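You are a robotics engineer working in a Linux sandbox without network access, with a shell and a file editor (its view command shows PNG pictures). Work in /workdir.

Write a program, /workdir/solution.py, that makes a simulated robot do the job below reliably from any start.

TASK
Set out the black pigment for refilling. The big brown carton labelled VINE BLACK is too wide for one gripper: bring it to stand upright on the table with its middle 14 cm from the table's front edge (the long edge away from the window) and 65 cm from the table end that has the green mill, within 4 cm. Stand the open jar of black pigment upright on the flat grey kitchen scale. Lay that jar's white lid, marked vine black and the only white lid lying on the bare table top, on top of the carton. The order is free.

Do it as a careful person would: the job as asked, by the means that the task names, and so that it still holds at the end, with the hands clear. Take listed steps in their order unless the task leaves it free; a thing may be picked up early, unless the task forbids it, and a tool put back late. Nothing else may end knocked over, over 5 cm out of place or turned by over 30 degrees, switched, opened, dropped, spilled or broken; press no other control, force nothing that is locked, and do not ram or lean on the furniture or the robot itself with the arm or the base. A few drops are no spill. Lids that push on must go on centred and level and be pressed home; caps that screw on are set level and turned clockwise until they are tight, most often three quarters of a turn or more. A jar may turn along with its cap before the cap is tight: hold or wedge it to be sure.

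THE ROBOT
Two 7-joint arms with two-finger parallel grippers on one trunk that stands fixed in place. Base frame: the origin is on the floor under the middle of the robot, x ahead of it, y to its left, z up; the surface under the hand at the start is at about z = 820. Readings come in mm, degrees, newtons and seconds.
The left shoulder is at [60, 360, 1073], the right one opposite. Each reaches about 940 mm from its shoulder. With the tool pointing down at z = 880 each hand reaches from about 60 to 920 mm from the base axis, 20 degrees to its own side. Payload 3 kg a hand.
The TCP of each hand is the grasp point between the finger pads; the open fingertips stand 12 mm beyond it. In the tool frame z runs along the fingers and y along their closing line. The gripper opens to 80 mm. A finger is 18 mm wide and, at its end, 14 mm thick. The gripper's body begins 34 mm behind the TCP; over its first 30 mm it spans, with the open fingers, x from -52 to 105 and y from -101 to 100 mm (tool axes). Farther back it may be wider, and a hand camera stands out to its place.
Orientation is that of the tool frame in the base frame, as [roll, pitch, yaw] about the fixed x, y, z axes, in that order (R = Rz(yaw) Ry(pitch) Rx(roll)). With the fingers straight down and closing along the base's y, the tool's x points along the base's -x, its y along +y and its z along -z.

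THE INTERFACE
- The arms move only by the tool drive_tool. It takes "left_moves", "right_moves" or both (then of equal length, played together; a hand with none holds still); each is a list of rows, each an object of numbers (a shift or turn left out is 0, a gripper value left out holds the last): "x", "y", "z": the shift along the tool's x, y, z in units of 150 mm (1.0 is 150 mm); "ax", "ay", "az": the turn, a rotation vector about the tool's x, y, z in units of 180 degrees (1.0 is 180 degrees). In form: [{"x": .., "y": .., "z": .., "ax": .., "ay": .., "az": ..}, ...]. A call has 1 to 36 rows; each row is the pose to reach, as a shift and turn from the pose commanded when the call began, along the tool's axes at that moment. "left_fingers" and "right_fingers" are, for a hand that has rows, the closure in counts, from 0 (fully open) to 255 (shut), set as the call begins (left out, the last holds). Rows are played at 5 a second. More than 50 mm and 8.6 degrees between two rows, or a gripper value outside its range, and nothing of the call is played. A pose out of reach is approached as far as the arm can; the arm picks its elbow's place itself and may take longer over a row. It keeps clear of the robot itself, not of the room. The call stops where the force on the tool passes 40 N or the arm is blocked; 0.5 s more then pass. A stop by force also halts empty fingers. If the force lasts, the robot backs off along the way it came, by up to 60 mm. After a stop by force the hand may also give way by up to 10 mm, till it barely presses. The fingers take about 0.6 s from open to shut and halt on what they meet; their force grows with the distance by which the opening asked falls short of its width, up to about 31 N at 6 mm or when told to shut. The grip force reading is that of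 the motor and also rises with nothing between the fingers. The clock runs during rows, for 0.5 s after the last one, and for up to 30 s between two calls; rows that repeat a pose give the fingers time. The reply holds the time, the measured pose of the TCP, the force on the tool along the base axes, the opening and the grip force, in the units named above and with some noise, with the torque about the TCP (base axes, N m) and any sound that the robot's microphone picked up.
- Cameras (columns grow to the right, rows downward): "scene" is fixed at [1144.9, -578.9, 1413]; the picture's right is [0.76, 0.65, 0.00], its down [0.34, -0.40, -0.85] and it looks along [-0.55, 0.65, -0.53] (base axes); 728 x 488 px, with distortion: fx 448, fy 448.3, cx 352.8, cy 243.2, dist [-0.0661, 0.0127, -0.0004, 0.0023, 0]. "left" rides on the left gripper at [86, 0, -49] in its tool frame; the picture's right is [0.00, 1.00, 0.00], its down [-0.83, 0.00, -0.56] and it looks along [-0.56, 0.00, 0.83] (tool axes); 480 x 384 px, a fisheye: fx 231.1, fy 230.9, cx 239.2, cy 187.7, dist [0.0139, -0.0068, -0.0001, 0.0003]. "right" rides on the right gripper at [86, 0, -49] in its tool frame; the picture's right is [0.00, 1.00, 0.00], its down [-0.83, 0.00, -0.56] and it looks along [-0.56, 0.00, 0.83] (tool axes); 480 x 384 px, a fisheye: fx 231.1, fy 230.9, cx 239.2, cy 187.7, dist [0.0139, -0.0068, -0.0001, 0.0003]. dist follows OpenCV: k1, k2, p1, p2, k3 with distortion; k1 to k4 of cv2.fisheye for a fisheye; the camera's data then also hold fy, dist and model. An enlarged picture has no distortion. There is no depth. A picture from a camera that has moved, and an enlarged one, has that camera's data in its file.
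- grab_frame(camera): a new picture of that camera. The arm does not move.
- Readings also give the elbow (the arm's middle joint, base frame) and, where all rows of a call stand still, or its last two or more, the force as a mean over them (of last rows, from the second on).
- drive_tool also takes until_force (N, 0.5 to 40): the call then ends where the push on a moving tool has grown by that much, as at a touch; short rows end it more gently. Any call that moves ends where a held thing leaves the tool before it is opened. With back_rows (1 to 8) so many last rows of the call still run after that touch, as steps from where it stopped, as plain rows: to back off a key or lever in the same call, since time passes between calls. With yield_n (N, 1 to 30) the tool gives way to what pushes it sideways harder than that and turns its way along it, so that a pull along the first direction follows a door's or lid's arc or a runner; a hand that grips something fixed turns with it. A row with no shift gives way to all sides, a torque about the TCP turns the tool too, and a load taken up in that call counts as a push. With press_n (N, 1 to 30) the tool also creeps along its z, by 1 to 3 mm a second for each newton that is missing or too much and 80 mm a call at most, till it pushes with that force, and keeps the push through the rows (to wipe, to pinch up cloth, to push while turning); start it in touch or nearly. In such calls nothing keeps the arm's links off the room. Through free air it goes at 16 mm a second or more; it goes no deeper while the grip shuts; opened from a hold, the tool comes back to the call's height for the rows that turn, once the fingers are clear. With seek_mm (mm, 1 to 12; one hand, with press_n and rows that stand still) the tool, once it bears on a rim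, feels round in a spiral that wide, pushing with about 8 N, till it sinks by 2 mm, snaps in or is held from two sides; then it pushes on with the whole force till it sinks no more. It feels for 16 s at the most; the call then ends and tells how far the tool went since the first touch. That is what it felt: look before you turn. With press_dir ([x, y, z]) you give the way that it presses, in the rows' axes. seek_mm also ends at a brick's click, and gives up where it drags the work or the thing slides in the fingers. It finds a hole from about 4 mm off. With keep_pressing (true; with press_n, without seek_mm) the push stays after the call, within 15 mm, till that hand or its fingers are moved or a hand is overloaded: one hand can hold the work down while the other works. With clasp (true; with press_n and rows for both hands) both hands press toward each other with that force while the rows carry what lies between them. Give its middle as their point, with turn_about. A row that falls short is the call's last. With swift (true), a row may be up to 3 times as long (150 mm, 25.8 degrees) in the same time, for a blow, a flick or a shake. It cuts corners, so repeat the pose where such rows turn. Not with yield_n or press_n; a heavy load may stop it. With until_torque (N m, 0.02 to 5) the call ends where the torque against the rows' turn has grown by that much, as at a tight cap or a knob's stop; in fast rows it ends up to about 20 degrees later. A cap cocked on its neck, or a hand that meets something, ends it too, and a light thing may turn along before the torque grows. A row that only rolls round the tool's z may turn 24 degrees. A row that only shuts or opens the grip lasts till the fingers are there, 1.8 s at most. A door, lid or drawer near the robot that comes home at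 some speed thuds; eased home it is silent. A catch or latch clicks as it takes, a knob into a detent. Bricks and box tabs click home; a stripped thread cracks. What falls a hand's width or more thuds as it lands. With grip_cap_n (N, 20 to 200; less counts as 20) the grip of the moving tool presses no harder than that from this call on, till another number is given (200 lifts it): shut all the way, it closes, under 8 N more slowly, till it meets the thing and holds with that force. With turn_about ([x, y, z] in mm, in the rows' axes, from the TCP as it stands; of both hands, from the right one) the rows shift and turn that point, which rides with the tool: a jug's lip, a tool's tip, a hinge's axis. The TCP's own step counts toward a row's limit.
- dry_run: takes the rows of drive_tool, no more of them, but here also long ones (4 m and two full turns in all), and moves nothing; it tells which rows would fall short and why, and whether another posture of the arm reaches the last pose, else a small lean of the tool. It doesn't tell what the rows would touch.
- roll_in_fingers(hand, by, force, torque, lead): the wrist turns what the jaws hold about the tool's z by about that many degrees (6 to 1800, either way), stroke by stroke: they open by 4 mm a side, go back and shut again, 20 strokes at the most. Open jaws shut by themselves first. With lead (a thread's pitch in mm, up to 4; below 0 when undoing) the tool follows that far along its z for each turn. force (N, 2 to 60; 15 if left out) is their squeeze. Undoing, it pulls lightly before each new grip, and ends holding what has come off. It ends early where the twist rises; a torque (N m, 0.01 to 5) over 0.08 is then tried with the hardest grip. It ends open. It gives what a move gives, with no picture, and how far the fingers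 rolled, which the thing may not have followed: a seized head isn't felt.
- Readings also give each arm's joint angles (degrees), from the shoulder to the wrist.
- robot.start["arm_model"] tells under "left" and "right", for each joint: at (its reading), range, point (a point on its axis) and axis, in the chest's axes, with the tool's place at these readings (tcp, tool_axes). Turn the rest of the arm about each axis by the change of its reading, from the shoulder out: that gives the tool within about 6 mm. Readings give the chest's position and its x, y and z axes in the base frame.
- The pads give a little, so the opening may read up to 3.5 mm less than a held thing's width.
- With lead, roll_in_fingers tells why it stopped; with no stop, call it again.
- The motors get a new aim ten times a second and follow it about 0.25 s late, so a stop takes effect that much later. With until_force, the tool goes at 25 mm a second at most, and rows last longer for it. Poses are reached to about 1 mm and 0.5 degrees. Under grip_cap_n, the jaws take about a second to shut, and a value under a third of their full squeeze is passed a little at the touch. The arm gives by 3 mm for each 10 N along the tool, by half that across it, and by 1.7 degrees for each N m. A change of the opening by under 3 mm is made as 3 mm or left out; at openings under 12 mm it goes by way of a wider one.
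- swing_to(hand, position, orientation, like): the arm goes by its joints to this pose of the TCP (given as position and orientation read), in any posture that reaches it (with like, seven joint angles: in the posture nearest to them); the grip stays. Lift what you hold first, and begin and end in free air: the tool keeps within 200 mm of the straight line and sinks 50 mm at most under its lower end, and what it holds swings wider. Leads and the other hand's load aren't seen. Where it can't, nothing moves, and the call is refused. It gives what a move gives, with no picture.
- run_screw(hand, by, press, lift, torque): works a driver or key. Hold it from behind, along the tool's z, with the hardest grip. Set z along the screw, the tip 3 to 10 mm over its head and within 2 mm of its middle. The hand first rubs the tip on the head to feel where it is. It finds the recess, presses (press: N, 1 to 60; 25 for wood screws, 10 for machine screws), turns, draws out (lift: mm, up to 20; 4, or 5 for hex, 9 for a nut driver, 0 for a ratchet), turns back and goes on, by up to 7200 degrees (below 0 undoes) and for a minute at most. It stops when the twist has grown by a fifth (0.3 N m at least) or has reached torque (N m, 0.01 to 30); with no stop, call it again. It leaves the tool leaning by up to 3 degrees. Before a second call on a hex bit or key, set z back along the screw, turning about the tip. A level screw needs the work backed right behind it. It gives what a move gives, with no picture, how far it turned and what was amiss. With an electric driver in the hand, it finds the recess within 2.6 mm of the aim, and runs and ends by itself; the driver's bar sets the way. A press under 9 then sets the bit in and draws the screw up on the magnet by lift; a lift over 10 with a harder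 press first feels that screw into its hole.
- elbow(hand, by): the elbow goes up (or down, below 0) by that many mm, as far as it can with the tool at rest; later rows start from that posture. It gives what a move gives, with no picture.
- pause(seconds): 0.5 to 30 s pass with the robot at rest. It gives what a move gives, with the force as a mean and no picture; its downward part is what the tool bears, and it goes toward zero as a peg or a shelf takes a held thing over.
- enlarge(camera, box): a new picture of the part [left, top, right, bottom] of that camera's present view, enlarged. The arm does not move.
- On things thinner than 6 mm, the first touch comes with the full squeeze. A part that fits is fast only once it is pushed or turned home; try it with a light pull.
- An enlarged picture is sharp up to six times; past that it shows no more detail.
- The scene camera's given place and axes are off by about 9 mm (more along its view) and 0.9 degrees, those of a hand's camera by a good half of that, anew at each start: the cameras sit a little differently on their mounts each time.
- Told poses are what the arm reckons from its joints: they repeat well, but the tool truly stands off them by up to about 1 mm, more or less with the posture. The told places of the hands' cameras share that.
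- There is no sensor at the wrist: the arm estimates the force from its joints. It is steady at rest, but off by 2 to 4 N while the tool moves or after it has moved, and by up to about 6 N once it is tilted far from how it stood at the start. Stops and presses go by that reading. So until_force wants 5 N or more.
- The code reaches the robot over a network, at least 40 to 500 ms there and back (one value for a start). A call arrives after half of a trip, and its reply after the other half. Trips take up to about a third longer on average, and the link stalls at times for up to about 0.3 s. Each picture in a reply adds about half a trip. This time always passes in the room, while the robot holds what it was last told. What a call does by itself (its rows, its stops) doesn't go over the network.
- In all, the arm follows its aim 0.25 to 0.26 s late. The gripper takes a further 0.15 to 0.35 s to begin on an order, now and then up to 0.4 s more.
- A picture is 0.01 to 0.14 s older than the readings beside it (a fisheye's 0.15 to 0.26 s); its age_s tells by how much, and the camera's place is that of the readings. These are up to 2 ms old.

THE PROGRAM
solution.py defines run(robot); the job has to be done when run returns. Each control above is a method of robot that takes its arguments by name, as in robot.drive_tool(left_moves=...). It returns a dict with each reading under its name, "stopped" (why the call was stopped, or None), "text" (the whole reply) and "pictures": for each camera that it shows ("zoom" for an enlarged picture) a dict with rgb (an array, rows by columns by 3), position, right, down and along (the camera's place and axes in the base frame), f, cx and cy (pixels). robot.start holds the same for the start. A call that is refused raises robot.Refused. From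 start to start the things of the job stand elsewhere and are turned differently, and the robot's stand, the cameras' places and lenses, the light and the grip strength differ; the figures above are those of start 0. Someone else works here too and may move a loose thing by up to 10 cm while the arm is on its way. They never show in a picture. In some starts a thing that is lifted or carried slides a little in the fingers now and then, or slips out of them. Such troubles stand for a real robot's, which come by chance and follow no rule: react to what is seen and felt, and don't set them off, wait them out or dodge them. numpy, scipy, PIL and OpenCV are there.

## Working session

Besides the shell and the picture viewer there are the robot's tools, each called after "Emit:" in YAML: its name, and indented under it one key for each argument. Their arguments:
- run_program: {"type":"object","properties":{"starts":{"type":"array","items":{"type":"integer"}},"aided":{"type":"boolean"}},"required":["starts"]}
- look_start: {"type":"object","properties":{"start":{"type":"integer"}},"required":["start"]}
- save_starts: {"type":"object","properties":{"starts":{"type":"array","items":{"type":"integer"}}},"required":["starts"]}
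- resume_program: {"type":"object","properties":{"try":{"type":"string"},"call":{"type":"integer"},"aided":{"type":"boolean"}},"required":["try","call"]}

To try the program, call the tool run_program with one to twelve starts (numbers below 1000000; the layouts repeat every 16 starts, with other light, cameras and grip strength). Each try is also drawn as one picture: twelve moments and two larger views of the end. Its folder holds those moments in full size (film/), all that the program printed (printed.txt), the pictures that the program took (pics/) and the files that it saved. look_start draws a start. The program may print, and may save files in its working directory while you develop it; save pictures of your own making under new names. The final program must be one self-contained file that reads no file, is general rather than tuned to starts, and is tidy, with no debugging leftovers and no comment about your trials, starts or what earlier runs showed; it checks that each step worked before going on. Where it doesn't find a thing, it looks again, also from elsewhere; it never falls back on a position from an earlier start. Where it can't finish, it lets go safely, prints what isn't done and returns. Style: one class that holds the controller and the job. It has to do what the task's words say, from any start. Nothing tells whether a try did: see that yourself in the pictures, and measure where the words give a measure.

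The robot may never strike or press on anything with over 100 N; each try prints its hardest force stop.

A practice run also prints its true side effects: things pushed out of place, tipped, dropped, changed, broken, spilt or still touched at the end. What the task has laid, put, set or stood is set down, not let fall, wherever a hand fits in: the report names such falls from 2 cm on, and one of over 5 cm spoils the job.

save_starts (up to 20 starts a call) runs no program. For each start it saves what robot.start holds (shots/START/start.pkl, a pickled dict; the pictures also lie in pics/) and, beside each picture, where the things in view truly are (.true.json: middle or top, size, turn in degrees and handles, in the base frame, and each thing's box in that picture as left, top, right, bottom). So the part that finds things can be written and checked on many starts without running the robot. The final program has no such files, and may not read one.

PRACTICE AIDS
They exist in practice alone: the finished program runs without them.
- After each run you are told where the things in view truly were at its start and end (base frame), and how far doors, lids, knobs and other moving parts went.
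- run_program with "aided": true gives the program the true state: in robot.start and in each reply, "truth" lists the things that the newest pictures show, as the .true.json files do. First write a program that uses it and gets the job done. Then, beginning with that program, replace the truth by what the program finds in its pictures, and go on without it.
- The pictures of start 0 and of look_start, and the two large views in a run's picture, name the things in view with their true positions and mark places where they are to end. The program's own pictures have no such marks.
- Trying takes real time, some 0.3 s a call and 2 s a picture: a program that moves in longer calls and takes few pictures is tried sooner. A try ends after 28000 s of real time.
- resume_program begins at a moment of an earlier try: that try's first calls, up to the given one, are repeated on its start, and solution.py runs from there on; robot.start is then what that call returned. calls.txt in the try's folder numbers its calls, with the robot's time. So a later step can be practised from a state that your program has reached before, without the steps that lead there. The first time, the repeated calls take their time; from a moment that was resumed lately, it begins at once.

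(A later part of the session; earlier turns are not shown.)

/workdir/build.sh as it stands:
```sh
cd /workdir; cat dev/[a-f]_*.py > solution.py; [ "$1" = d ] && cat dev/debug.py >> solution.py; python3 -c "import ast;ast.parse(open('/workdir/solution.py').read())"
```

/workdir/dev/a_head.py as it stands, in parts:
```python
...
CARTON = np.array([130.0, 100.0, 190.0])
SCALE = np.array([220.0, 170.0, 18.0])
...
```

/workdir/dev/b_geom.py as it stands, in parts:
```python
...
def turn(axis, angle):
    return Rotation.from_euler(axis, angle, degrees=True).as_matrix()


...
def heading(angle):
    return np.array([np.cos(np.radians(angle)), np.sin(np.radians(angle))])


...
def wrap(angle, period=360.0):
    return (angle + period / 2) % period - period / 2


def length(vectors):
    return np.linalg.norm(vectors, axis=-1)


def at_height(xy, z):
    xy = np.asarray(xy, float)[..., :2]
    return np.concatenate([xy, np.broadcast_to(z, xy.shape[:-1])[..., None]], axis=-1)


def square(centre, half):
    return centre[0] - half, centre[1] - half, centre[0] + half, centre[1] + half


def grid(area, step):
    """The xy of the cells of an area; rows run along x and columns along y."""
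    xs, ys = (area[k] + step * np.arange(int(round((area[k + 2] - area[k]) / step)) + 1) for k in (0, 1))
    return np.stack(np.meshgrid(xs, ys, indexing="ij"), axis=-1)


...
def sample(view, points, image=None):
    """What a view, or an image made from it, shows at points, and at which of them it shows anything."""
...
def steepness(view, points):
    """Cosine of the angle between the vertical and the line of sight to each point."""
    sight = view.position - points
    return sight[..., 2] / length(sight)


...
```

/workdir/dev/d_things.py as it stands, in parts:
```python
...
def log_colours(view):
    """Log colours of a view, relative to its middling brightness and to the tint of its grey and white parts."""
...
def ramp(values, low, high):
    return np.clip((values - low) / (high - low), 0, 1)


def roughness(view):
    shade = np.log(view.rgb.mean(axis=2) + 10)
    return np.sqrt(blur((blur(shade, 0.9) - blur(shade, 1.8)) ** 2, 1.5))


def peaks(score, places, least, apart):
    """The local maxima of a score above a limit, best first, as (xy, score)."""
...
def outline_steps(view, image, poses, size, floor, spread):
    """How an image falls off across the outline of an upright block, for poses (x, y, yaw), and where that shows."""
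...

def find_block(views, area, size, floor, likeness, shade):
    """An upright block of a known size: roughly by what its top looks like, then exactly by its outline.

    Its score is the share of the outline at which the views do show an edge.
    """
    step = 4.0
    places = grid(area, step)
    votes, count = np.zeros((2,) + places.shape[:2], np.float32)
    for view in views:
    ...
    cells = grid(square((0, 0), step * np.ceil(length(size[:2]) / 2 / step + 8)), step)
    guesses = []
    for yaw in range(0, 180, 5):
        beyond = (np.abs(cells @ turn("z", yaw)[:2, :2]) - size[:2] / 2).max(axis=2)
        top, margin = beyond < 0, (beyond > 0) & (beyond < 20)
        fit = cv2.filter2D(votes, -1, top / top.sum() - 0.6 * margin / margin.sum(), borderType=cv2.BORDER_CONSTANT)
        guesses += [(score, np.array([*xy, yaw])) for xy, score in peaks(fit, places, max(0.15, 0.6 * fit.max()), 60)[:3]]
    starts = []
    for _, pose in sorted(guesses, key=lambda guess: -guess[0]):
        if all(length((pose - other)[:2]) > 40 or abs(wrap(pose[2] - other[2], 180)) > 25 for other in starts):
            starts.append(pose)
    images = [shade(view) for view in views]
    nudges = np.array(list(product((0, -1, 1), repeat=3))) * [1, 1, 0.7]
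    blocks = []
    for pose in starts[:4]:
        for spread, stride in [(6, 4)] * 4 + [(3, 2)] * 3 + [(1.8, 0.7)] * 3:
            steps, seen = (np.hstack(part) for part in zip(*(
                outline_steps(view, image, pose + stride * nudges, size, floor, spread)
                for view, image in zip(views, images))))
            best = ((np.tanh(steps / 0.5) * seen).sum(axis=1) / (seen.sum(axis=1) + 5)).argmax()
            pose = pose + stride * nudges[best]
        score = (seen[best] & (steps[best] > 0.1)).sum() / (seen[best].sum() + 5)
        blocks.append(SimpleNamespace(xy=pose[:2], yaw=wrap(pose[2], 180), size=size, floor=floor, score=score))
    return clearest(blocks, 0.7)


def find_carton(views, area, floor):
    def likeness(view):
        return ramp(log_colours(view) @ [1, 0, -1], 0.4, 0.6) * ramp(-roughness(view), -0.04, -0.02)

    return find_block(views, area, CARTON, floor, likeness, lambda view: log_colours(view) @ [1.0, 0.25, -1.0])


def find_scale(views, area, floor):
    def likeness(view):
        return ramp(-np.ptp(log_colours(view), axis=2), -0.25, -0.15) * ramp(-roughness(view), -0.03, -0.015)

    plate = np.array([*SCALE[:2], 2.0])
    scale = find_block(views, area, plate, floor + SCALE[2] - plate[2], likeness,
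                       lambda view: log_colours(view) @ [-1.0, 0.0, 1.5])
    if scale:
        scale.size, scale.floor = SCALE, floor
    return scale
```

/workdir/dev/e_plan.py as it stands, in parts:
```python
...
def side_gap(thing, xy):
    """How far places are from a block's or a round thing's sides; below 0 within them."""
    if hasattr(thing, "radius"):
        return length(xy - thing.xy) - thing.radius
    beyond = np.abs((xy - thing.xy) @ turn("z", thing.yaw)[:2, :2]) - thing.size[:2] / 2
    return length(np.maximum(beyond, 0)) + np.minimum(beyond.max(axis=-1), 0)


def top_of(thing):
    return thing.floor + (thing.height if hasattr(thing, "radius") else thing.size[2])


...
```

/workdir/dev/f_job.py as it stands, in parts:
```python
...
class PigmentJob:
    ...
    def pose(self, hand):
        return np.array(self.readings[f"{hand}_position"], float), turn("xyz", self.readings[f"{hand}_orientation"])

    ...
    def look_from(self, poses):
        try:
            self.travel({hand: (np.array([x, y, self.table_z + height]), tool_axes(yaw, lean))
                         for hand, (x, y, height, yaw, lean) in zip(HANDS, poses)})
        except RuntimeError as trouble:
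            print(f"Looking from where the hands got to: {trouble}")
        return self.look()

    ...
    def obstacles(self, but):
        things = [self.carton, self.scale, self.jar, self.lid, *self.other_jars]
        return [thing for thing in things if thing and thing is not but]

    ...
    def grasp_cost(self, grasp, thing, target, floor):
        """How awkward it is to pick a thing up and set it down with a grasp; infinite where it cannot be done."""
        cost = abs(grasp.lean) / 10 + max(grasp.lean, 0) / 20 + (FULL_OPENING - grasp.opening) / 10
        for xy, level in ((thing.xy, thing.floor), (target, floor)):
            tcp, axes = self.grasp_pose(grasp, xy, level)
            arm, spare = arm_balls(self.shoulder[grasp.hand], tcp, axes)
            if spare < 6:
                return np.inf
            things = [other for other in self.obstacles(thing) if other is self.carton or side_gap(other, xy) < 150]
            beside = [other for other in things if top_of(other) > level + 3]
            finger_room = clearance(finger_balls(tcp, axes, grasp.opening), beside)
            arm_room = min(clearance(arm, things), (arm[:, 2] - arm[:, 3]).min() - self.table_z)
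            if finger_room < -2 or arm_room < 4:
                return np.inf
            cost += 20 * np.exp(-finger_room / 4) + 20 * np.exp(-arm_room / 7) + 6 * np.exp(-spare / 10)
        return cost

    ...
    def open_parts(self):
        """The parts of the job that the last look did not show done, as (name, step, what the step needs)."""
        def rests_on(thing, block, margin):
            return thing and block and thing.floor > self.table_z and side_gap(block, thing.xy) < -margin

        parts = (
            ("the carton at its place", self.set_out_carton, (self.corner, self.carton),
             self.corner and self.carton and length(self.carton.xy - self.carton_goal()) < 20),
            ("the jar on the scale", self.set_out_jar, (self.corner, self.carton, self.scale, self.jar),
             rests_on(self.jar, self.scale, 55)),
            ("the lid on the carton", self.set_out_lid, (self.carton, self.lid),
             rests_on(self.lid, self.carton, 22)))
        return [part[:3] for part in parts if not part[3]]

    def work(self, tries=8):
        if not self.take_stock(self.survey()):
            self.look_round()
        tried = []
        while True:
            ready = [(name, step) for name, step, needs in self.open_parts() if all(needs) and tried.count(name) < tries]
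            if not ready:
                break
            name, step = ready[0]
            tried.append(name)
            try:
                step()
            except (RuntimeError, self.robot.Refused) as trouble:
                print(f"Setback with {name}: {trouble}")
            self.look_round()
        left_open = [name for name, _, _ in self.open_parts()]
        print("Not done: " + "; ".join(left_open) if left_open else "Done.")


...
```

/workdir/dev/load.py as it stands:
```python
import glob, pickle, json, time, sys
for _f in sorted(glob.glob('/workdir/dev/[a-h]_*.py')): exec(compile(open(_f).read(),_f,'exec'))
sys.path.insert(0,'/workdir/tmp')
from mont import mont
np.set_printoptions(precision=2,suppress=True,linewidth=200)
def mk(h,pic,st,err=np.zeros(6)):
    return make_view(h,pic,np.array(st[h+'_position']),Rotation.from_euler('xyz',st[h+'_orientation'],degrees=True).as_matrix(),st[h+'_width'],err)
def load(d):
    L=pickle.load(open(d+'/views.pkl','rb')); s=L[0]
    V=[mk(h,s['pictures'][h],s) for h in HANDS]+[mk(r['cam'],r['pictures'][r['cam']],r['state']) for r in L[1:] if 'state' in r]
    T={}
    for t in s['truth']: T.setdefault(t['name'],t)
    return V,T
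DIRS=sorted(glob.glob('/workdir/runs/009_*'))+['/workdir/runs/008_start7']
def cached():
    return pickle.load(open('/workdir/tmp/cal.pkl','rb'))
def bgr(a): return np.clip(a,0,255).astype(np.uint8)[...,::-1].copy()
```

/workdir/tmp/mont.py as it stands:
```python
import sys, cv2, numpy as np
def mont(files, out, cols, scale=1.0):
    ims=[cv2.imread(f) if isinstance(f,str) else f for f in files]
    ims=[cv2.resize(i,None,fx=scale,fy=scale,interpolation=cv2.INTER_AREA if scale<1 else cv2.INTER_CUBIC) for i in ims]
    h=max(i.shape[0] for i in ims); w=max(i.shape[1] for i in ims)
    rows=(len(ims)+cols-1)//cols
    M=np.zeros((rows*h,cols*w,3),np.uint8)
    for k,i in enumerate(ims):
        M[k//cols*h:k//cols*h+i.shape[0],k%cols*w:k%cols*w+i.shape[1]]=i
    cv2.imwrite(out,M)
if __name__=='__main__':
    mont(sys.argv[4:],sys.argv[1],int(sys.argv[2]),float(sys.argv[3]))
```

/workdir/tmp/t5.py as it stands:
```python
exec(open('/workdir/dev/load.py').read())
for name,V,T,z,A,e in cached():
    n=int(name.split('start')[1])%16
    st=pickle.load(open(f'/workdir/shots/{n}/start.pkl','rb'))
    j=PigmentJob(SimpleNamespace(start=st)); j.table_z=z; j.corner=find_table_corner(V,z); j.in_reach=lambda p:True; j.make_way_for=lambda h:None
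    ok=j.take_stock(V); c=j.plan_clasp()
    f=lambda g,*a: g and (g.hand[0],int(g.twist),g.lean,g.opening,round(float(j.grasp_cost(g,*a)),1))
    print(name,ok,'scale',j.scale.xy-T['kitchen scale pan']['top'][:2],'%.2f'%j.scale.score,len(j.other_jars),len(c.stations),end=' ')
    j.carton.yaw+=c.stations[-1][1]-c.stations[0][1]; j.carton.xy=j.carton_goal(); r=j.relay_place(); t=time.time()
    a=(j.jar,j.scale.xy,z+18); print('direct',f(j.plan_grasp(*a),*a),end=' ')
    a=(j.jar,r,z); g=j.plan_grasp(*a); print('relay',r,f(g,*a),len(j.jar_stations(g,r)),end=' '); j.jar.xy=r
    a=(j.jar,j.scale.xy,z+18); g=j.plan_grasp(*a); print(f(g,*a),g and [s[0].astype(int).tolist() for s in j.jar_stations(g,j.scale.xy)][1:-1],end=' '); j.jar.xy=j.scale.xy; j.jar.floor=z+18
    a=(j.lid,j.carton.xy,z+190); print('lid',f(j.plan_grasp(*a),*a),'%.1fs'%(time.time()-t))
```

```bash
cd /workdir && python3 - <<'EOF'
import re
s=open('dev/d_things.py').read()
s=s.replace("""    for _, pose in sorted(guesses, key=lambda guess: -guess[0]):
        if all(length((pose - other)[:2]) > 40 or abs(wrap(pose[2] - other[2], 180)) > 25 for other in starts):
            starts.append(pose)""","""    for fit, pose in sorted(guesses, key=lambda guess: -guess[0]):
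        if all(length((pose - other)[:2]) > 40 or abs(wrap(pose[2] - other[2], 180)) > 25 for _, other in starts):
            starts.append((fit, pose))""")
s=s.replace("    for pose in starts[:4]:\n","    for fit, pose in starts[:4]:\n")
s=s.replace("floor=floor, score=score))\n    return clearest(blocks, 0.7)","floor=floor, score=score, fit=fit))\n    return clearest(blocks, 0.7)")
s=s.replace("[-1.0, 0.0, 1.5]","[-2.0, 0.0, 3.0]")
open('dev/d_things.py','w').write(s)
EOF
cat > tmp/t7.py <<'EOF'
exec(open('/workdir/dev/load.py').read())
clearest=lambda things,least: (print('   ',[(t.xy.astype(int).tolist(),int(t.yaw),round(float(t.score),2),round(t.fit,2)) for t in things]),None)[1]
for name,V,T,z,A,e in cached():
    print(name)
    for VV in (V,V[-4:]):
        find_scale(VV,(250,-560,1040,720),z)
    for VV in (V,V[-4:]):
        find_carton(VV,(250,-560,1040,720),z)
EOF
time python3 tmp/t7.py
```

```text
_start0
    [([817, -172], -2, 0.77, 0.51), ([839, -146], 88, 0.56, 0.51), ([838, -206], 89, 0.5, 0.49), ([813, -166], -30, 0.3, 0.47)]
    [([816, -173], -2, 0.88, 0.51), ([839, -203], 88, 0.48, 0.49), ([840, -147], 89, 0.49, 0.49), ([806, -173], -28, 0.41, 0.46)]
    [([607, -27], 46, 0.97, 0.21), ([606, -17], -31, 0.47, 0.17), ([604, -28], 58, 0.68, 0.17), ([609, -24], 31, 0.6, 0.17)]
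    [([607, -28], 46, 0.93, 0.26), ([605, -22], 31, 0.62, 0.21), ([612, -36], 82, 0.42, 0.21), ([606, -9], -38, 0.61, 0.2)]
_start1
    [([767, -222], -3, 0.89, 0.51), ([789, -260], 86, 0.49, 0.49), ([790, -193], 87, 0.55, 0.49), ([773, -216], 3, 0.77, 0.48)]
    [([767, -221], -2, 0.91, 0.52), ([790, -256], 89, 0.51, 0.48), ([790, -194], 87, 0.51, 0.48), ([771, -222], 3, 0.72, 0.46)]
    [([548, 234], 28, 0.97, 0.37), ([552, 229], 43, 0.49, 0.34), ([557, 233], -76, 0.32, 0.32), ([549, 230], 16, 0.55, 0.32)]
    [([548, 234], 28, 0.92, 0.32), ([547, 230], 43, 0.49, 0.26), ([550, 247], 13, 0.54, 0.26), ([537, 243], -19, 0.34, 0.24)]
start11
    [([818, -117], -2, 0.83, 0.52), ([840, -96], 88, 0.6, 0.5), ([838, -164], 86, 0.42, 0.49), ([826, -112], 3, 0.68, 0.49)]
    [([817, -121], -2, 0.91, 0.52), ([841, -96], 88, 0.5, 0.48), ([841, -147], 88, 0.51, 0.48), ([803, -122], -26, 0.49, 0.47)]
    [([590, 308], -77, 0.95, 0.45), ([589, 305], -66, 0.57, 0.38), ([602, 306], 85, 0.46, 0.38), ([597, 305], -14, 0.35, 0.35)]
    [([591, 308], -77, 0.93, 0.39), ([600, 324], 65, 0.43, 0.38), ([586, 312], 35, 0.39, 0.36), ([588, 305], -71, 0.77, 0.33)]
start12
    [([764, -123], -3, 0.82, 0.38), ([789, -98], 88, 0.5, 0.38), ([788, -162], 87, 0.51, 0.37), ([768, -120], 3, 0.75, 0.37)]
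    [([764, -123], -2, 0.92, 0.49), ([786, -96], 82, 0.52, 0.47), ([782, -147], 83, 0.64, 0.46), ([774, -128], 8, 0.5, 0.45)]
    [([606, 87], -55, 0.97, 0.56), ([602, 83], -46, 0.68, 0.49), ([604, 83], -73, 0.52, 0.47), ([605, 84], 18, 0.47, 0.45)]
    [([606, 87], -56, 0.96, 0.52), ([620, 89], -19, 0.33, 0.44), ([614, 92], -68, 0.69, 0.42), ([605, 80], 20, 0.48, 0.41)]
start13
    [([764, -120], -3, 0.9, 0.55), ([788, -95], 88, 0.56, 0.52), ([788, -147], 88, 0.56, 0.51), ([786, -116], 26, 0.5, 0.5)]
    [([764, -121], -3, 0.97, 0.54), ([790, -96], 87, 0.48, 0.5), ([787, -147], 88, 0.54, 0.49), ([770, -120], 4, 0.73, 0.49)]
    [([504, 71], -23, 0.98, 0.48), ([505, 72], -11, 0.6, 0.42), ([510, 76], -38, 0.5, 0.41), ([505, 70], 47, 0.46, 0.4)]
    [([504, 71], -23, 0.92, 0.37), ([506, 79], -4, 0.58, 0.33), ([508, 95], 45, 0.27, 0.32), ([528, 104], -51, 0.34, 0.31)]
start14
    [([763, -120], -3, 0.81, 0.52), ([788, -93], 87, 0.61, 0.51), ([787, -158], 88, 0.47, 0.5), ([771, -120], 3, 0.7, 0.49)]
    [([766, -120], -2, 0.97, 0.54), ([790, -94], 87, 0.58, 0.49), ([773, -120], 5, 0.67, 0.49), ([791, -114], -39, 0.52, 0.47)]
    [([557, 58], -30, 0.98, 0.4), ([557, 59], 43, 0.54, 0.38), ([557, 58], -30, 0.98, 0.37), ([569, 67], -65, 0.44, 0.37)]
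    [([557, 62], -36, 0.79, 0.37), ([545, 71], 53, 0.37, 0.35), ([569, 66], -69, 0.46, 0.32), ([561, 63], -20, 0.49, 0.31)]
_start2
    [([767, -172], -2, 0.9, 0.54), ([789, -145], 87, 0.57, 0.52), ([779, -205], 79, 0.52, 0.5), ([771, -172], 3, 0.79, 0.49)]
    [([766, -172], -3, 0.92, 0.53), ([790, -145], 87, 0.44, 0.49), ([787, -200], 87, 0.52, 0.49), ([771, -172], 3, 0.74, 0.48)]
    [([556, 122], 54, 0.96, 0.18), ([553, 140], -32, 0.53, 0.16), ([556, 122], -16, 0.46, 0.16), ([552, 129], 41, 0.6, 0.15)]
    [([556, 122], 54, 0.94, 0.28), ([575, 128], -88, 0.38, 0.24), ([555, 150], 21, 0.54, 0.23), ([556, 119], -16, 0.52, 0.23)]
start31
    [([766, -172], -3, 0.91, 0.52), ([788, -144], 87, 0.55, 0.5), ([786, -206], 87, 0.49, 0.49), ([771, -168], 3, 0.77, 0.48)]
    [([766, -172], -2, 0.91, 0.52), ([785, -198], 87, 0.49, 0.49), ([789, -146], 87, 0.43, 0.49), ([763, -158], -29, 0.32, 0.46)]
    [([560, 174], 25, 0.98, 0.35), ([562, 174], 11, 0.58, 0.31), ([565, 188], -57, 0.48, 0.3), ([560, 163], 38, 0.55, 0.3)]
    [([560, 174], 25, 0.95, 0.42), ([566, 182], 11, 0.45, 0.35), ([558, 162], 38, 0.54, 0.34), ([570, 170], -78, 0.43, 0.33)]
_start4
    [([764, -172], -3, 0.91, 0.53), ([788, -144], 87, 0.55, 0.5), ([769, -168], 3, 0.8, 0.5), ([785, -204], 88, 0.49, 0.49)]
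    [([764, -172], -3, 0.92, 0.52), ([788, -144], 87, 0.49, 0.49), ([786, -202], 87, 0.5, 0.48), ([769, -170], 3, 0.77, 0.48)]
    [([519, 218], 89, 0.95, 0.44), ([517, 216], -81, 0.7, 0.39), ([510, 218], 71, 0.39, 0.37), ([534, 232], 0, 0.43, 0.37)]
    [([534, 232], 0, 0.33, 0.41), ([519, 218], 89, 0.95, 0.39), ([527, 210], 27, 0.35, 0.38), ([539, 210], -56, 0.34, 0.37)]
_start5
    [([717, -172], -2, 0.84, 0.48), ([740, -145], 87, 0.55, 0.46), ([739, -205], 88, 0.51, 0.46), ([722, -168], 3, 0.71, 0.45)]
    [([717, -172], -3, 0.92, 0.52), ([742, -146], 87, 0.44, 0.48), ([740, -195], 86, 0.53, 0.48), ([722, -168], 3, 0.7, 0.48)]
    [([554, 84], -11, 0.98, 0.39), ([554, 85], -28, 0.52, 0.37), ([552, 91], 63, 0.38, 0.36), ([551, 84], -1, 0.69, 0.35)]
    [([567, 110], -57, 0.32, 0.38), ([552, 86], 59, 0.47, 0.37), ([545, 112], 31, 0.37, 0.37), ([554, 84], -12, 0.94, 0.36)]
_start7
    [([766, -172], -2, 0.82, 0.46), ([784, -207], 88, 0.46, 0.44), ([782, -143], 89, 0.48, 0.44), ([772, -170], -36, 0.36, 0.43)]
    [([766, -172], -2, 0.9, 0.46), ([747, -198], -86, 0.59, 0.43), ([781, -144], 89, 0.43, 0.43), ([753, -172], -31, 0.35, 0.42)]
    [([558, 70], -56, 0.98, 0.44), ([555, 64], -46, 0.69, 0.39), ([554, 55], 24, 0.56, 0.37), ([543, 69], -75, 0.4, 0.37)]
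    [([558, 70], -56, 0.96, 0.49), ([552, 55], -36, 0.46, 0.44), ([555, 59], 21, 0.49, 0.41), ([564, 74], -68, 0.72, 0.4)]
real	0m25.509s
user	0m24.977s
sys	0m0.732s
```

```bash
cd /workdir && cat > tmp/t8.py <<'EOF'
exec(open('/workdir/dev/load.py').read())
rows=[]
for name,V,T,z,A,e in cached():
    c=np.array(T['stock carton']['centre'][:2])
    pts=at_height(grid(square(c,35),5),z+190)
    out=[]
    for v in V:
        w,seen=sample(v,pts,log_colours(v)@[1,0,-1]); r,_=sample(v,pts,roughness(v))
        if seen.mean()>.5: out.append('%s %.2f/%.3f'%(v.hand[0],np.median(w[seen]),np.median(r[seen])))
    print(name,' '.join(out))
    if name in('_start0','_start2','_start5'):
        rows.append(np.hstack([bgr(v.rgb)[::1,::1] for v in V[-4:]]))
        rows.append(np.hstack([bgr(np.dstack([ramp(log_colours(v) @ [1, 0, -1], 0.4, 0.6), ramp(-roughness(v), -0.04, -0.02),0*v.free])*255) for v in V[-4:]]))
cv2.imwrite('tmp/m.png',cv2.resize(np.vstack(rows),None,fx=.6,fy=.6,interpolation=cv2.INTER_AREA))
EOF
time python3 tmp/t8.py
```

```text
_start0 l 0.50/0.002 r 0.49/0.003 l 0.55/0.003 l 0.52/0.002
_start1 l 0.54/0.003 l 0.55/0.003 l 0.55/0.003
start11 l 0.53/0.005 l 0.56/0.005 l 0.58/0.007
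start12 l 0.58/0.005 r 0.57/0.002 l 0.59/0.004 l 0.58/0.005
start13 l 0.56/0.003 r 0.57/0.005 l 0.57/0.003 l 0.56/0.003
start14 l 0.54/0.003 r 0.56/0.003 l 0.56/0.003 l 0.57/0.003
_start2 l 0.48/0.002 r 0.51/0.003 l 0.49/0.002 l 0.54/0.002
start31 l 0.53/0.003 l 0.53/0.003 l 0.57/0.003
_start4 l 0.55/0.003 r 0.55/0.002 l 0.57/0.003 l 0.57/0.003
_start5 l 0.54/0.003 r 0.56/0.003 l 0.56/0.003 l 0.57/0.004
_start7 l 0.54/0.002 r 0.57/0.003 l 0.55/0.002 l 0.59/0.003 r 0.61/0.003
real	0m1.745s
user	0m1.782s
sys	0m0.167s
```

View /workdir/tmp/m.png

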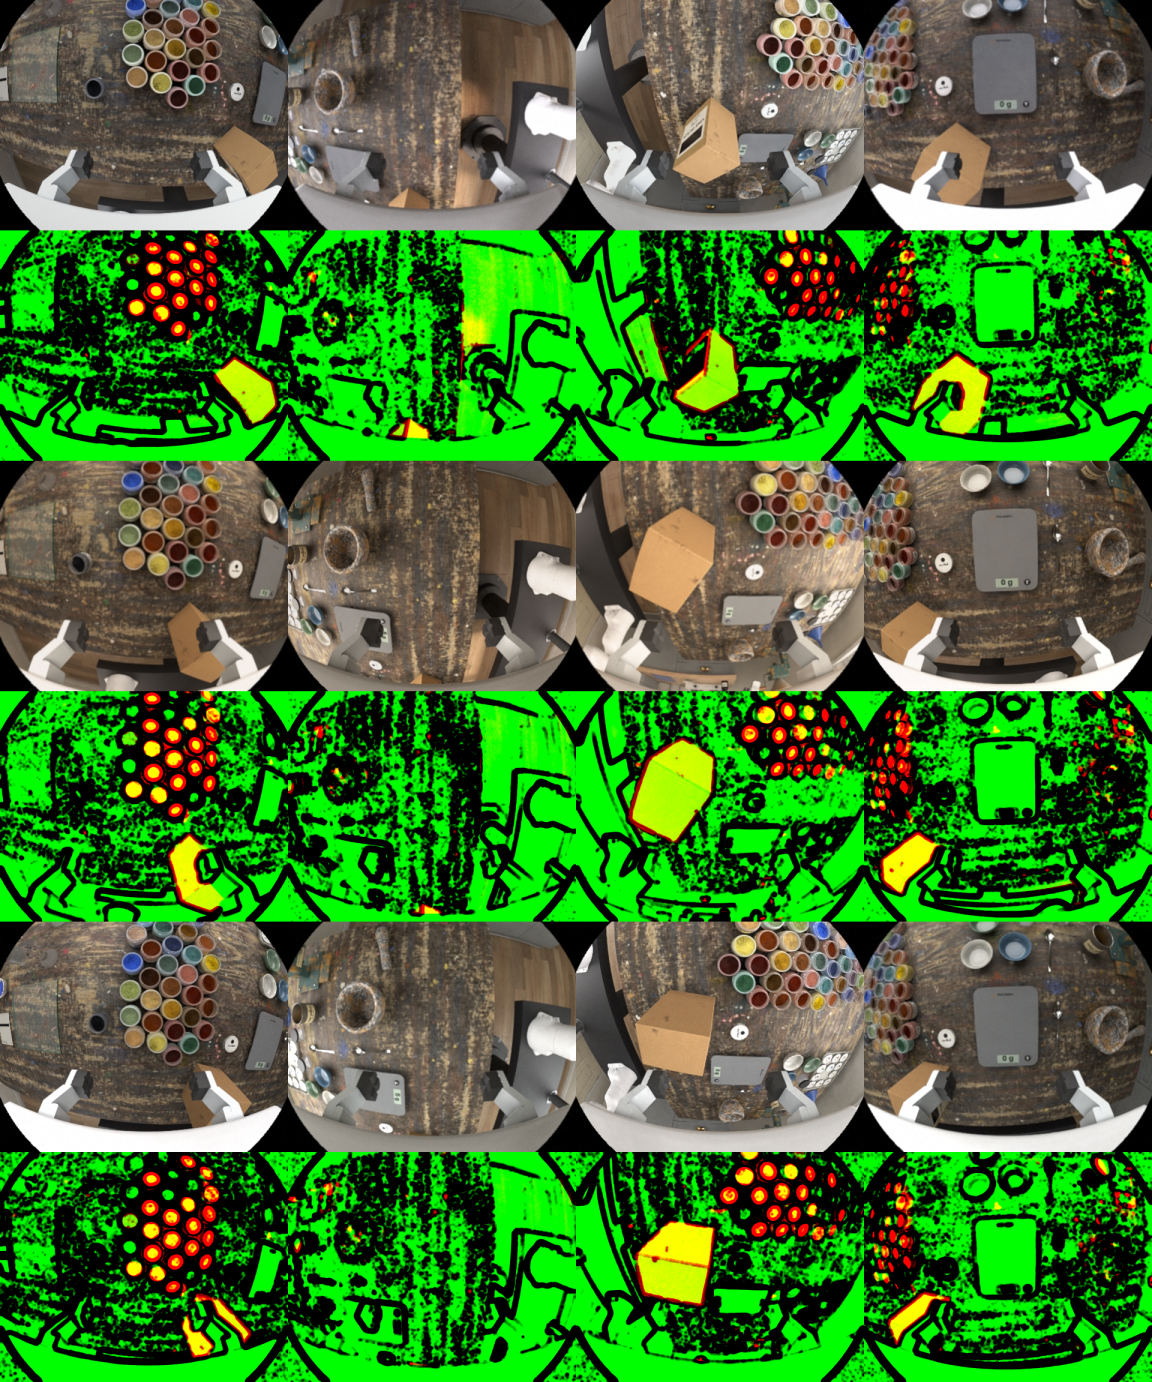

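```bash
cd /workdir && python3 - <<'EOF'
s=open('dev/d_things.py').read()
a=s.index("def find_block(")
s=s[:a]+'''def guess_blocks(views, area, size, floor, likeness, step=4.0):
    """Poses (x, y, yaw) at which the views look like an upright block of a known size, best first."""
    places = grid(area, step)
    tops = at_height(places, floor + size[2])
    votes, count = np.zeros((2,) + places.shape[:2])
    for view in views:
        image = likeness(view)
        (top, seen), (foot, foot_seen) = sample(view, tops, image), sample(view, at_height(places, floor), image)
        weight = seen * ramp(steepness(view, tops), 0.15, 0.6)
        votes, count = votes + weight * top * (1 - 0.3 * foot_seen * (1 - foot)), count + weight
    votes = ((votes / (count + 0.2)) ** 2).astype(np.float32)
    cells = grid(square((0, 0), step * np.ceil(length(size[:2]) / 2 / step + 8)), step)
    guesses, poses = [], []
    for yaw in range(0, 180, 5):
        beyond = (np.abs(cells @ turn("z", yaw)[:2, :2]) - size[:2] / 2).max(axis=2)
        top, margin = beyond < 0, (beyond > 0) & (beyond < 20)
        fit = cv2.filter2D(votes, -1, top / top.sum() - 0.6 * margin / margin.sum(), borderType=cv2.BORDER_CONSTANT)
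        guesses += [(score, np.array([*xy, yaw])) for xy, score in peaks(fit, places, max(0.1, fit.max() / 2), 60)[:3]]
    for _, pose in sorted(guesses, key=lambda guess: -guess[0]):
        if all(length((pose - other)[:2]) > 40 or abs(wrap(pose[2] - other[2], 180)) > 25 for other in poses):
            poses.append(pose)
    return poses


def fit_block(views, guesses, size, floor, tint):
    """The block whose outline fits the views best from one of the guessed poses, or None.

    Its score is the share of the outline at which the tint (weights of the log colours) does fall off.
    """
    images = [log_colours(view) @ tint for view in views]
    nudges = np.array(list(product((0, -1, 1), repeat=3))) * [1, 1, 0.7]
    blocks = []
    for pose in guesses:
        for spread, stride in ((7, 4), (3, 2), (1.8, 0.7)):
            for _ in range(8):
                steps, seen = (np.hstack(part) for part in zip(*(
                    outline_steps(view, image, pose + stride * nudges, size, floor, spread)
                    for view, image in zip(views, images))))
                best = ((np.tanh(steps / 0.5) * seen).sum(axis=1) / (seen.sum(axis=1) + 5)).argmax()
                pose = pose + stride * nudges[best]
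                if best == 0:
                    break
        score = (seen[best] & (steps[best] > 0.1)).sum() / (seen[best].sum() + 5)
        blocks.append(SimpleNamespace(xy=pose[:2], yaw=wrap(pose[2], 180), size=size, floor=floor, score=score))
    return clearest(blocks, 0.65)


def find_carton(views, area, floor):
    def likeness(view):
        return ramp(log_colours(view) @ [1, 0, -1], 0.3, 0.45) * ramp(-roughness(view), -0.03, -0.015)

    return fit_block(views, guess_blocks(views, area, CARTON, floor, likeness)[:8], CARTON, floor, [1.0, 0.25, -1.0])


def find_scale(views, area, floor):
    def likeness(view):
        return ramp(-np.ptp(log_colours(view), axis=2), -0.25, -0.15) * ramp(-roughness(view), -0.022, -0.01)

    plate = np.array([*SCALE[:2], 2.0])
    under = floor + SCALE[2] - plate[2]
    scale = fit_block(views, guess_blocks(views, area, plate, under, likeness)[:6], plate, under, [-2.0, 0.0, 3.0])
    if scale:
        scale.size, scale.floor = SCALE, floor
    return scale


'''
open('dev/d_things.py','w').write(s)
EOF
cat > tmp/t7.py <<'EOF'
exec(open('/workdir/dev/load.py').read())
clearest=lambda things,least: (print('   ',' '.join('%s/%d/%.2f'%((t.xy-c).round().astype(int).tolist(),wrap(t.yaw-y,180),t.score) for t in things[:6]).replace(', ',',')),None)[1]
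for name,V,T,z,A,e in cached():
    print(name)
    c=np.array(T['kitchen scale pan']['top'][:2])-18*heading(-3); y=-3
    for VV in (V[-4:],):
        find_scale(VV,(250,-560,1040,720),z)
    c=np.array(T['stock carton']['centre'][:2]); y=T['stock carton']['yaw']
    for VV in (V,V[-4:]):
        find_carton(VV,(250,-560,1040,720),z)
EOF
time python3 tmp/t7.py; time python3 tmp/t5.py
```

```text
_start0
    [2,-3]/0/0.88 [24,-33]/-88/0.50 [6,25]/89/0.47 [27,5]/-43/0.44 [18,11]/-60/0.36 [15,10]/14/0.70
    [0,0]/-1/0.97 [0,0]/-1/0.97 [0,0]/0/0.97 [1,18]/-88/0.54 [1,20]/89/0.54 [0,15]/-85/0.56
    [0,-1]/-1/0.93 [12,-20]/23/0.52 [-217,-497]/-55/0.12 [0,-1]/-1/0.93 [11,25]/69/0.38 [0,18]/-88/0.62
_start1
    [3,-1]/0/0.91 [25,-41]/89/0.44 [3,-1]/0/0.91 [2,-7]/-62/0.42 [7,-15]/62/0.55
    [2,0]/0/0.97 [2,0]/0/0.97 [2,0]/0/0.97 [1,-3]/-71/0.44 [11,-2]/74/0.32
    [2,0]/0/0.92 [1,2]/-5/0.83 [2,0]/0/0.91 [8,20]/89/0.69 [17,5]/68/0.34
start11
    [2,-1]/0/0.91 [2,-1]/0/0.91 [20,22]/85/0.48 [26,-23]/-88/0.59 [27,5]/-36/0.42 [30,-12]/46/0.53
    [2,1]/0/0.95 [2,1]/0/0.95 [2,1]/0/0.95 [8,-3]/63/0.37 [3,-2]/-68/0.42 [14,17]/88/0.38
    [2,1]/0/0.93 [-3,4]/-67/0.41 [2,1]/0/0.93 [20,-9]/-88/0.56 [-6,7]/61/0.34
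start12
    [-1,-3]/0/0.92 [28,23]/-87/0.65 [17,-27]/86/0.63 [-1,-3]/0/0.92 [10,19]/-36/0.28 [20,-20]/55/0.53
    [0,0]/0/0.97 [0,0]/1/0.97 [-19,4]/-85/0.48 [-7,-14]/59/0.45 [-16,-3]/-57/0.34 [-1,-2]/74/0.46
    [0,0]/0/0.96 [0,0]/0/0.96 [-5,-10]/66/0.50 [-10,-5]/-59/0.32 [-3,-19]/87/0.68 [-4,-21]/-89/0.71
start13
    [0,-1]/0/0.97 [0,-1]/0/0.97 [26,24]/-88/0.53 [18,-25]/86/0.58 [25,16]/-40/0.45 [22,-9]/45/0.54
    [1,1]/0/0.98 [1,1]/0/0.98 [1,1]/0/0.98 [1,1]/71/0.46 [1,0]/-69/0.38
    [1,1]/0/0.92 [1,1]/0/0.92 [-5,1]/64/0.38 [19,33]/-32/0.29 [2,3]/-63/0.55
start14
    [2,-1]/0/0.97 [2,-1]/0/0.97 [26,25]/-88/0.56 [3,-30]/79/0.50 [8,7]/-38/0.36 [23,-9]/45/0.55
    [0,2]/0/0.98 [0,2]/0/0.98 [1,0]/71/0.56 [1,5]/-7/0.83 [1,1]/70/0.57
    [0,1]/0/0.93 [0,1]/0/0.93 [1,15]/-14/0.64 [-12,9]/87/0.41 [2,15]/57/0.62 [-183,-562]/35/0.21
_start2
    [1,-3]/0/0.92 [26,24]/-89/0.45 [17,-27]/85/0.58 [1,-2]/0/0.91 [-11,0]/-31/0.41 [4,-18]/61/0.45
    [1,0]/0/0.96 [1,0]/0/0.96 [-2,19]/-88/0.52 [-10,19]/-46/0.36 [-2,7]/49/0.32 [1,1]/-71/0.46
    [1,0]/0/0.94 [1,0]/0/0.94 [-4,3]/66/0.46 [0,29]/-33/0.54 [2,-2]/-71/0.52
start31
    [1,-3]/0/0.91 [22,-29]/-89/0.48 [24,25]/-89/0.47 [24,-1]/-36/0.51 [2,-12]/-48/0.47 [1,-3]/0/0.91
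    [1,0]/0/0.98 [1,0]/0/0.98 [1,0]/0/0.98 [20,-7]/87/0.49 [1,0]/-72/0.48
    [1,0]/0/0.95 [1,0]/0/0.95 [1,0]/0/0.95 [-1,-23]/-54/0.45 [15,-4]/80/0.59 [-196,-693]/-27/0.21
_start4
    [0,-2]/0/0.92 [0,-2]/0/0.92 [23,25]/-89/0.49 [20,-27]/89/0.53 [7,6]/-39/0.42 [6,-16]/62/0.48
    [-1,0]/0/0.95 [-1,0]/0/0.95 [-1,0]/0/0.95 [-2,-2]/70/0.43 [14,15]/-89/0.43
    [-1,0]/0/0.95 [-1,0]/0/0.95 [15,15]/-89/0.32 [3,-13]/56/0.38 [-1,0]/0/0.95 [8,-7]/-61/0.35
_start5
    [2,-3]/0/0.92 [13,0]/10/0.64 [28,23]/-88/0.53 [25,-37]/-88/0.41 [-3,27]/-17/0.53 [14,-17]/61/0.46
    [1,0]/0/0.98 [1,0]/0/0.98 [1,0]/0/0.98 [-2,0]/-65/0.37 [0,1]/71/0.50
    [1,-1]/0/0.94 [1,-1]/0/0.94 [1,-1]/0/0.94 [-2,-1]/-67/0.45 [0,-1]/74/0.46
_start7
    [2,-2]/0/0.90 [-13,-20]/-70/0.37 [-18,-28]/-84/0.62 [-4,3]/-34/0.40 [-13,-11]/65/0.50 [2,-1]/0/0.88
    [0,1]/0/0.98 [0,1]/0/0.98 [-4,-17]/83/0.63 [-4,-20]/-89/0.64 [-3,-3]/-51/0.33
    [0,1]/0/0.96 [0,1]/0/0.96 [-5,-14]/14/0.55 [-4,-20]/89/0.63 [-4,-21]/-89/0.62
_start0 True scale [-16.5  -2.5] 0.79 22 2 direct None relay [590 160] ('l', -75, 0, 80.0, 0.1) 3 ('r', 15, 0, 80.0, 0.7) [[770, 94], [800, 76], [836, 64], [908, 28], [912, -31], [912, -31], [914, -56]] lid ('l', -135, -16, 80.0, 3.2) 2.8s
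_start1 True scale [-15.7  -1. ] 0.89 25 5 direct None relay [600  80] ('l', -185, -16, 68.0, 12.0) 4 ('r', -5, 0, 80.0, 0.2) [[660, 14], [690, -46], [696, -70], [696, -70], [696, -70], [768, -214]] lid ('l', -125, -8, 80.0, 1.9) 3.1s
start11 True scale [-14.4   4.3] 0.86 23 4 direct None relay [570 190] ('l', -85, 0, 80.0, 0.7) 3 ('r', 25, 0, 80.0, 3.9) [[858, 112], [918, 82], [914, 25], [914, 25], [912, -8]] lid ('l', -135, -8, 80.0, 1.8) 2.8s
start12 True scale [-19.   -2.4] 0.82 25 4 direct None relay [560 190] ('l', -85, 0, 80.0, 0.2) 3 ('r', -5, 0, 80.0, 0.2) [[656, 124], [668, 82], [686, 40], [691, 26], [691, 26], [710, -20]] lid ('l', -45, 0, 80.0, 0.3) 3.2s
start13 True scale [-18.4   1. ] 0.90 25 3 direct None relay [570 180] ('l', -85, 0, 80.0, 0.0) 3 ('r', -5, 0, 80.0, 0.5) [[726, 150], [750, 132], [786, 114], [852, 66], [852, 21], [852, 21], [852, -18]] lid ('l', -45, 0, 80.0, 0.3) 3.2s
start14 True scale [-19.8   0.4] 0.82 25 2 direct None relay [570 180] ('l', -95, 0, 80.0, 0.3) 4 ('r', -5, 0, 80.0, 0.5) [[726, 150], [762, 126], [786, 114], [858, 60], [852, 22], [852, 22], [846, -30]] lid ('l', -45, 0, 80.0, 0.3) 3.0s
_start2 True scale [-15.7  -1. ] 0.90 25 3 direct None relay [600 140] ('l', 55, 0, 80.0, 0.2) 4 ('r', -5, 0, 80.0, 0.1) [[660, 74], [690, -21], [690, -21], [696, -40]] lid ('l', 105, 0, 80.0, 0.6) 3.1s
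start31 True scale [-17.   -1.7] 0.91 25 4 direct None relay [600 130] ('l', -175, -16, 80.0, 2.3) 3 ('r', -5, 0, 80.0, 0.3) [[726, 100], [852, 16], [852, -28], [852, -28], [852, -68]] lid ('l', 75, 0, 80.0, 0.5) 3.0s
_start4 True scale [-18.4  -1.8] 0.91 25 4 direct None relay [590 150] ('l', -145, -8, 80.0, 9.6) 5 ('r', -15, 0, 80.0, 0.1) [[662, 72], [689, -20], [689, -20], [698, -48]] lid ('l', 75, 0, 80.0, 0.5) 2.8s
_start5 True scale [-15.7  -1.7] 0.85 27 3 direct None relay [550 130] ('l', 85, -8, 80.0, 1.7) 4 ('r', -5, 0, 80.0, 0.1) [[610, 64], [622, 34], [640, -2], [646, -20], [646, -20], [646, -20]] lid ('l', 75, 0, 80.0, 0.3) 3.5s
_start7 True scale [-16.3  -0.9] 0.82 23 3 direct None relay [600 140] ('l', 65, 0, 80.0, 0.0) 3 ('r', -5, 0, 80.0, 0.1) [[660, 74], [672, 32], [684, 8], [691, -20], [691, -20], [696, -40]] lid ('l', 75, 0, 80.0, 0.5) 3.0s
real	0m24.944s
user	0m24.686s
sys	0m0.421s

real	2m21.258s
user	2m40.226s
sys	0m6.814s
```

```bash
cd /workdir && python3 - <<'EOF'
s=open('dev/f_job.py').read()
s=s.replace('''            ("the jar on the scale", self.set_out_jar, (self.corner, self.carton, self.scale, self.jar),
             rests_on(self.jar, self.scale, 55)),
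            ("the lid on the carton", self.set_out_lid, (self.carton, self.lid),
             rests_on(self.lid, self.carton, 22)))''','''            ("the lid on the carton", self.set_out_lid, (self.carton, self.lid),
             rests_on(self.lid, self.carton, 22)),
            ("the jar on the scale", self.set_out_jar, (self.corner, self.carton, self.scale, self.jar),
             rests_on(self.jar, self.scale, 55)))''')
s=s.replace('''things = [other for other in self.obstacles(thing) if other is self.carton or side_gap(other, xy) < 150]''','''things = [other for other in self.obstacles(thing)
                      if top_of(other) > self.table_z + 100 or side_gap(other, xy) < 150]''')
s=s.replace('''        except RuntimeError as trouble:
            print(f"Looking''','''        except (RuntimeError, self.robot.Refused) as trouble:
            print(f"Looking''')
open('dev/f_job.py','w').write(s)
EOF
bash build.sh d
```

```text
(no output)
```

Emit:
run_program:
  starts: [0]
  aided: true

```text
start 0: the program ran to its end; ended at 1012 s after 607 calls; force stops 0; side effects: none; picture: runs/010_start0/film.png
truly, at the start (base frame, mm): stock carton middle [607.0, -27.0, 915.0], turned -132.0 degrees; table front top [555.0, 250.0, 820.0], turned -90.0 degrees; pigment jar middle [767.0, 429.0, 843.0], turned 137.0 degrees; kitchen scale pan top [833.0, -171.0, 838.0], turned -93.0 degrees; jar lid middle [800.0, 10.0, 825.0], turned -90.0 degrees; pigment jar middle [760.0, 213.0, 843.0], turned 85.0 degrees; kitchen scale tare button middle [726.0, -221.0, 839.0], slid to -0.0 (shut 0.0, open 2.0); pigment jar middle [794.0, 260.0, 843.0], turned -70.0 degrees
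truly, at the end (base frame, mm): stock carton middle [607.0, -27.0, 915.0], turned -133.0 degrees; table front top [555.0, 250.0, 820.0], turned -90.0 degrees; pigment jar middle [560.0, 206.0, 843.0], turned 114.0 degrees; kitchen scale pan top [833.0, -171.0, 838.0], turned -93.0 degrees; jar lid middle [800.0, 10.0, 825.0], turned -90.0 degrees; pigment jar middle [760.0, 213.0, 843.0], turned 85.0 degrees; pigment jar middle [798.0, 171.0, 843.0], turned 170.0 degrees; pigment jar middle [838.0, 132.0, 843.0], turned -50.0 degrees; pigment jar middle [794.0, 260.0, 843.0], turned -70.0 degrees; pigment jar middle [830.0, 217.0, 843.0], turned -110.0 degrees; pigment jar middle [871.0, 178.0, 843.0], turned -70.0 degrees; kitchen scale tare button middle [726.0, -221.0, 839.0], slid to -0.0 (shut 0.0, open 2.0); pigment jar middle [802.0, 321.0, 843.0], turned -170.0 degrees; pigment jar middle [847.0, 278.0, 843.0], turned -80.0 degrees; pigment jar middle [902.0, 131.0, 843.0], turned 10.0 degrees; pigment jar middle [885.0, 233.0, 843.0], turned -150.0 degrees
truly, parts that move: kitchen scale tare button slides from 0 (shut) to 2 (open) mm: -0 at the start, -0 to -0 on the way, -0 at the end; mill crank turns from 0 (shut) to 360 (open) degrees: 0 at the start, 0 to 0 on the way, 0 at the end
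place: the hands cannot reach round the carton
Setback with the carton at its place: the hands cannot reach round the carton
Setback with the carton at its place: the hands cannot reach round the carton
Setback with the carton at its place: the hands cannot reach round the carton
Setback with the carton at its place: the hands cannot reach round the carton
Setback with the carton at its place: the hands cannot reach round the carton
Setback with the carton at its place: the hands cannot reach round the carton
Setback with the carton at its place: the hands cannot reach round the carton
Setback with the lid on the carton: stopped in row 8 (left hand): the arm was blocked (forearm on something outside); the commanded pose is now the measured one
Setback with the lid on the carton: stopped in row 8 (left hand): the arm was blocked (forearm on something outside); the commanded pose is now the measured one
Setback with the lid on the carton: stopped in row 8 (left hand): the arm was blocked (forearm on something outside); the commanded pose is now the measured one
Setback with the lid on the carton: stopped in row 8 (left hand): the arm was blocked (forearm on something outside); the commanded pose is now the measured one
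Setback with the lid on the carton: stopped in row 8 (left hand): the arm was blocked (forearm on something outside); the commanded pose is now the measured one
Looking from where the hands got to: a hand fell short of its pose
Looking from where the hands got to: a hand fell short of its pose
Setback with the lid on the carton: stopped in row 8 (left hand): the arm was blocked (forearm on something outside); the commanded pose is now the measured one
Setback with the lid on the carton: stopped in row 9 (left hand): the arm was blocked (forearm on something outside); the commanded pose is now the measured one
Setback with the lid on the carton: stopped in row 8 (left hand): the arm was blocked (forearm on something outside); the commanded pose is now the measured one
Setback with the jar on the scale: it is not where it was
Setback with the jar on the scale: it is not where it was
Setback with the jar on the scale: it is not where it was
Setback with the jar on the scale: it is not where it was
Setback with the jar on the scale: it is not where it was
Setback with the jar on the scale: it is not where it was
Setback with the jar on the scale: it is not where it was
Not done: the carton at its place; the lid on the carton; the jar on the scale
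```

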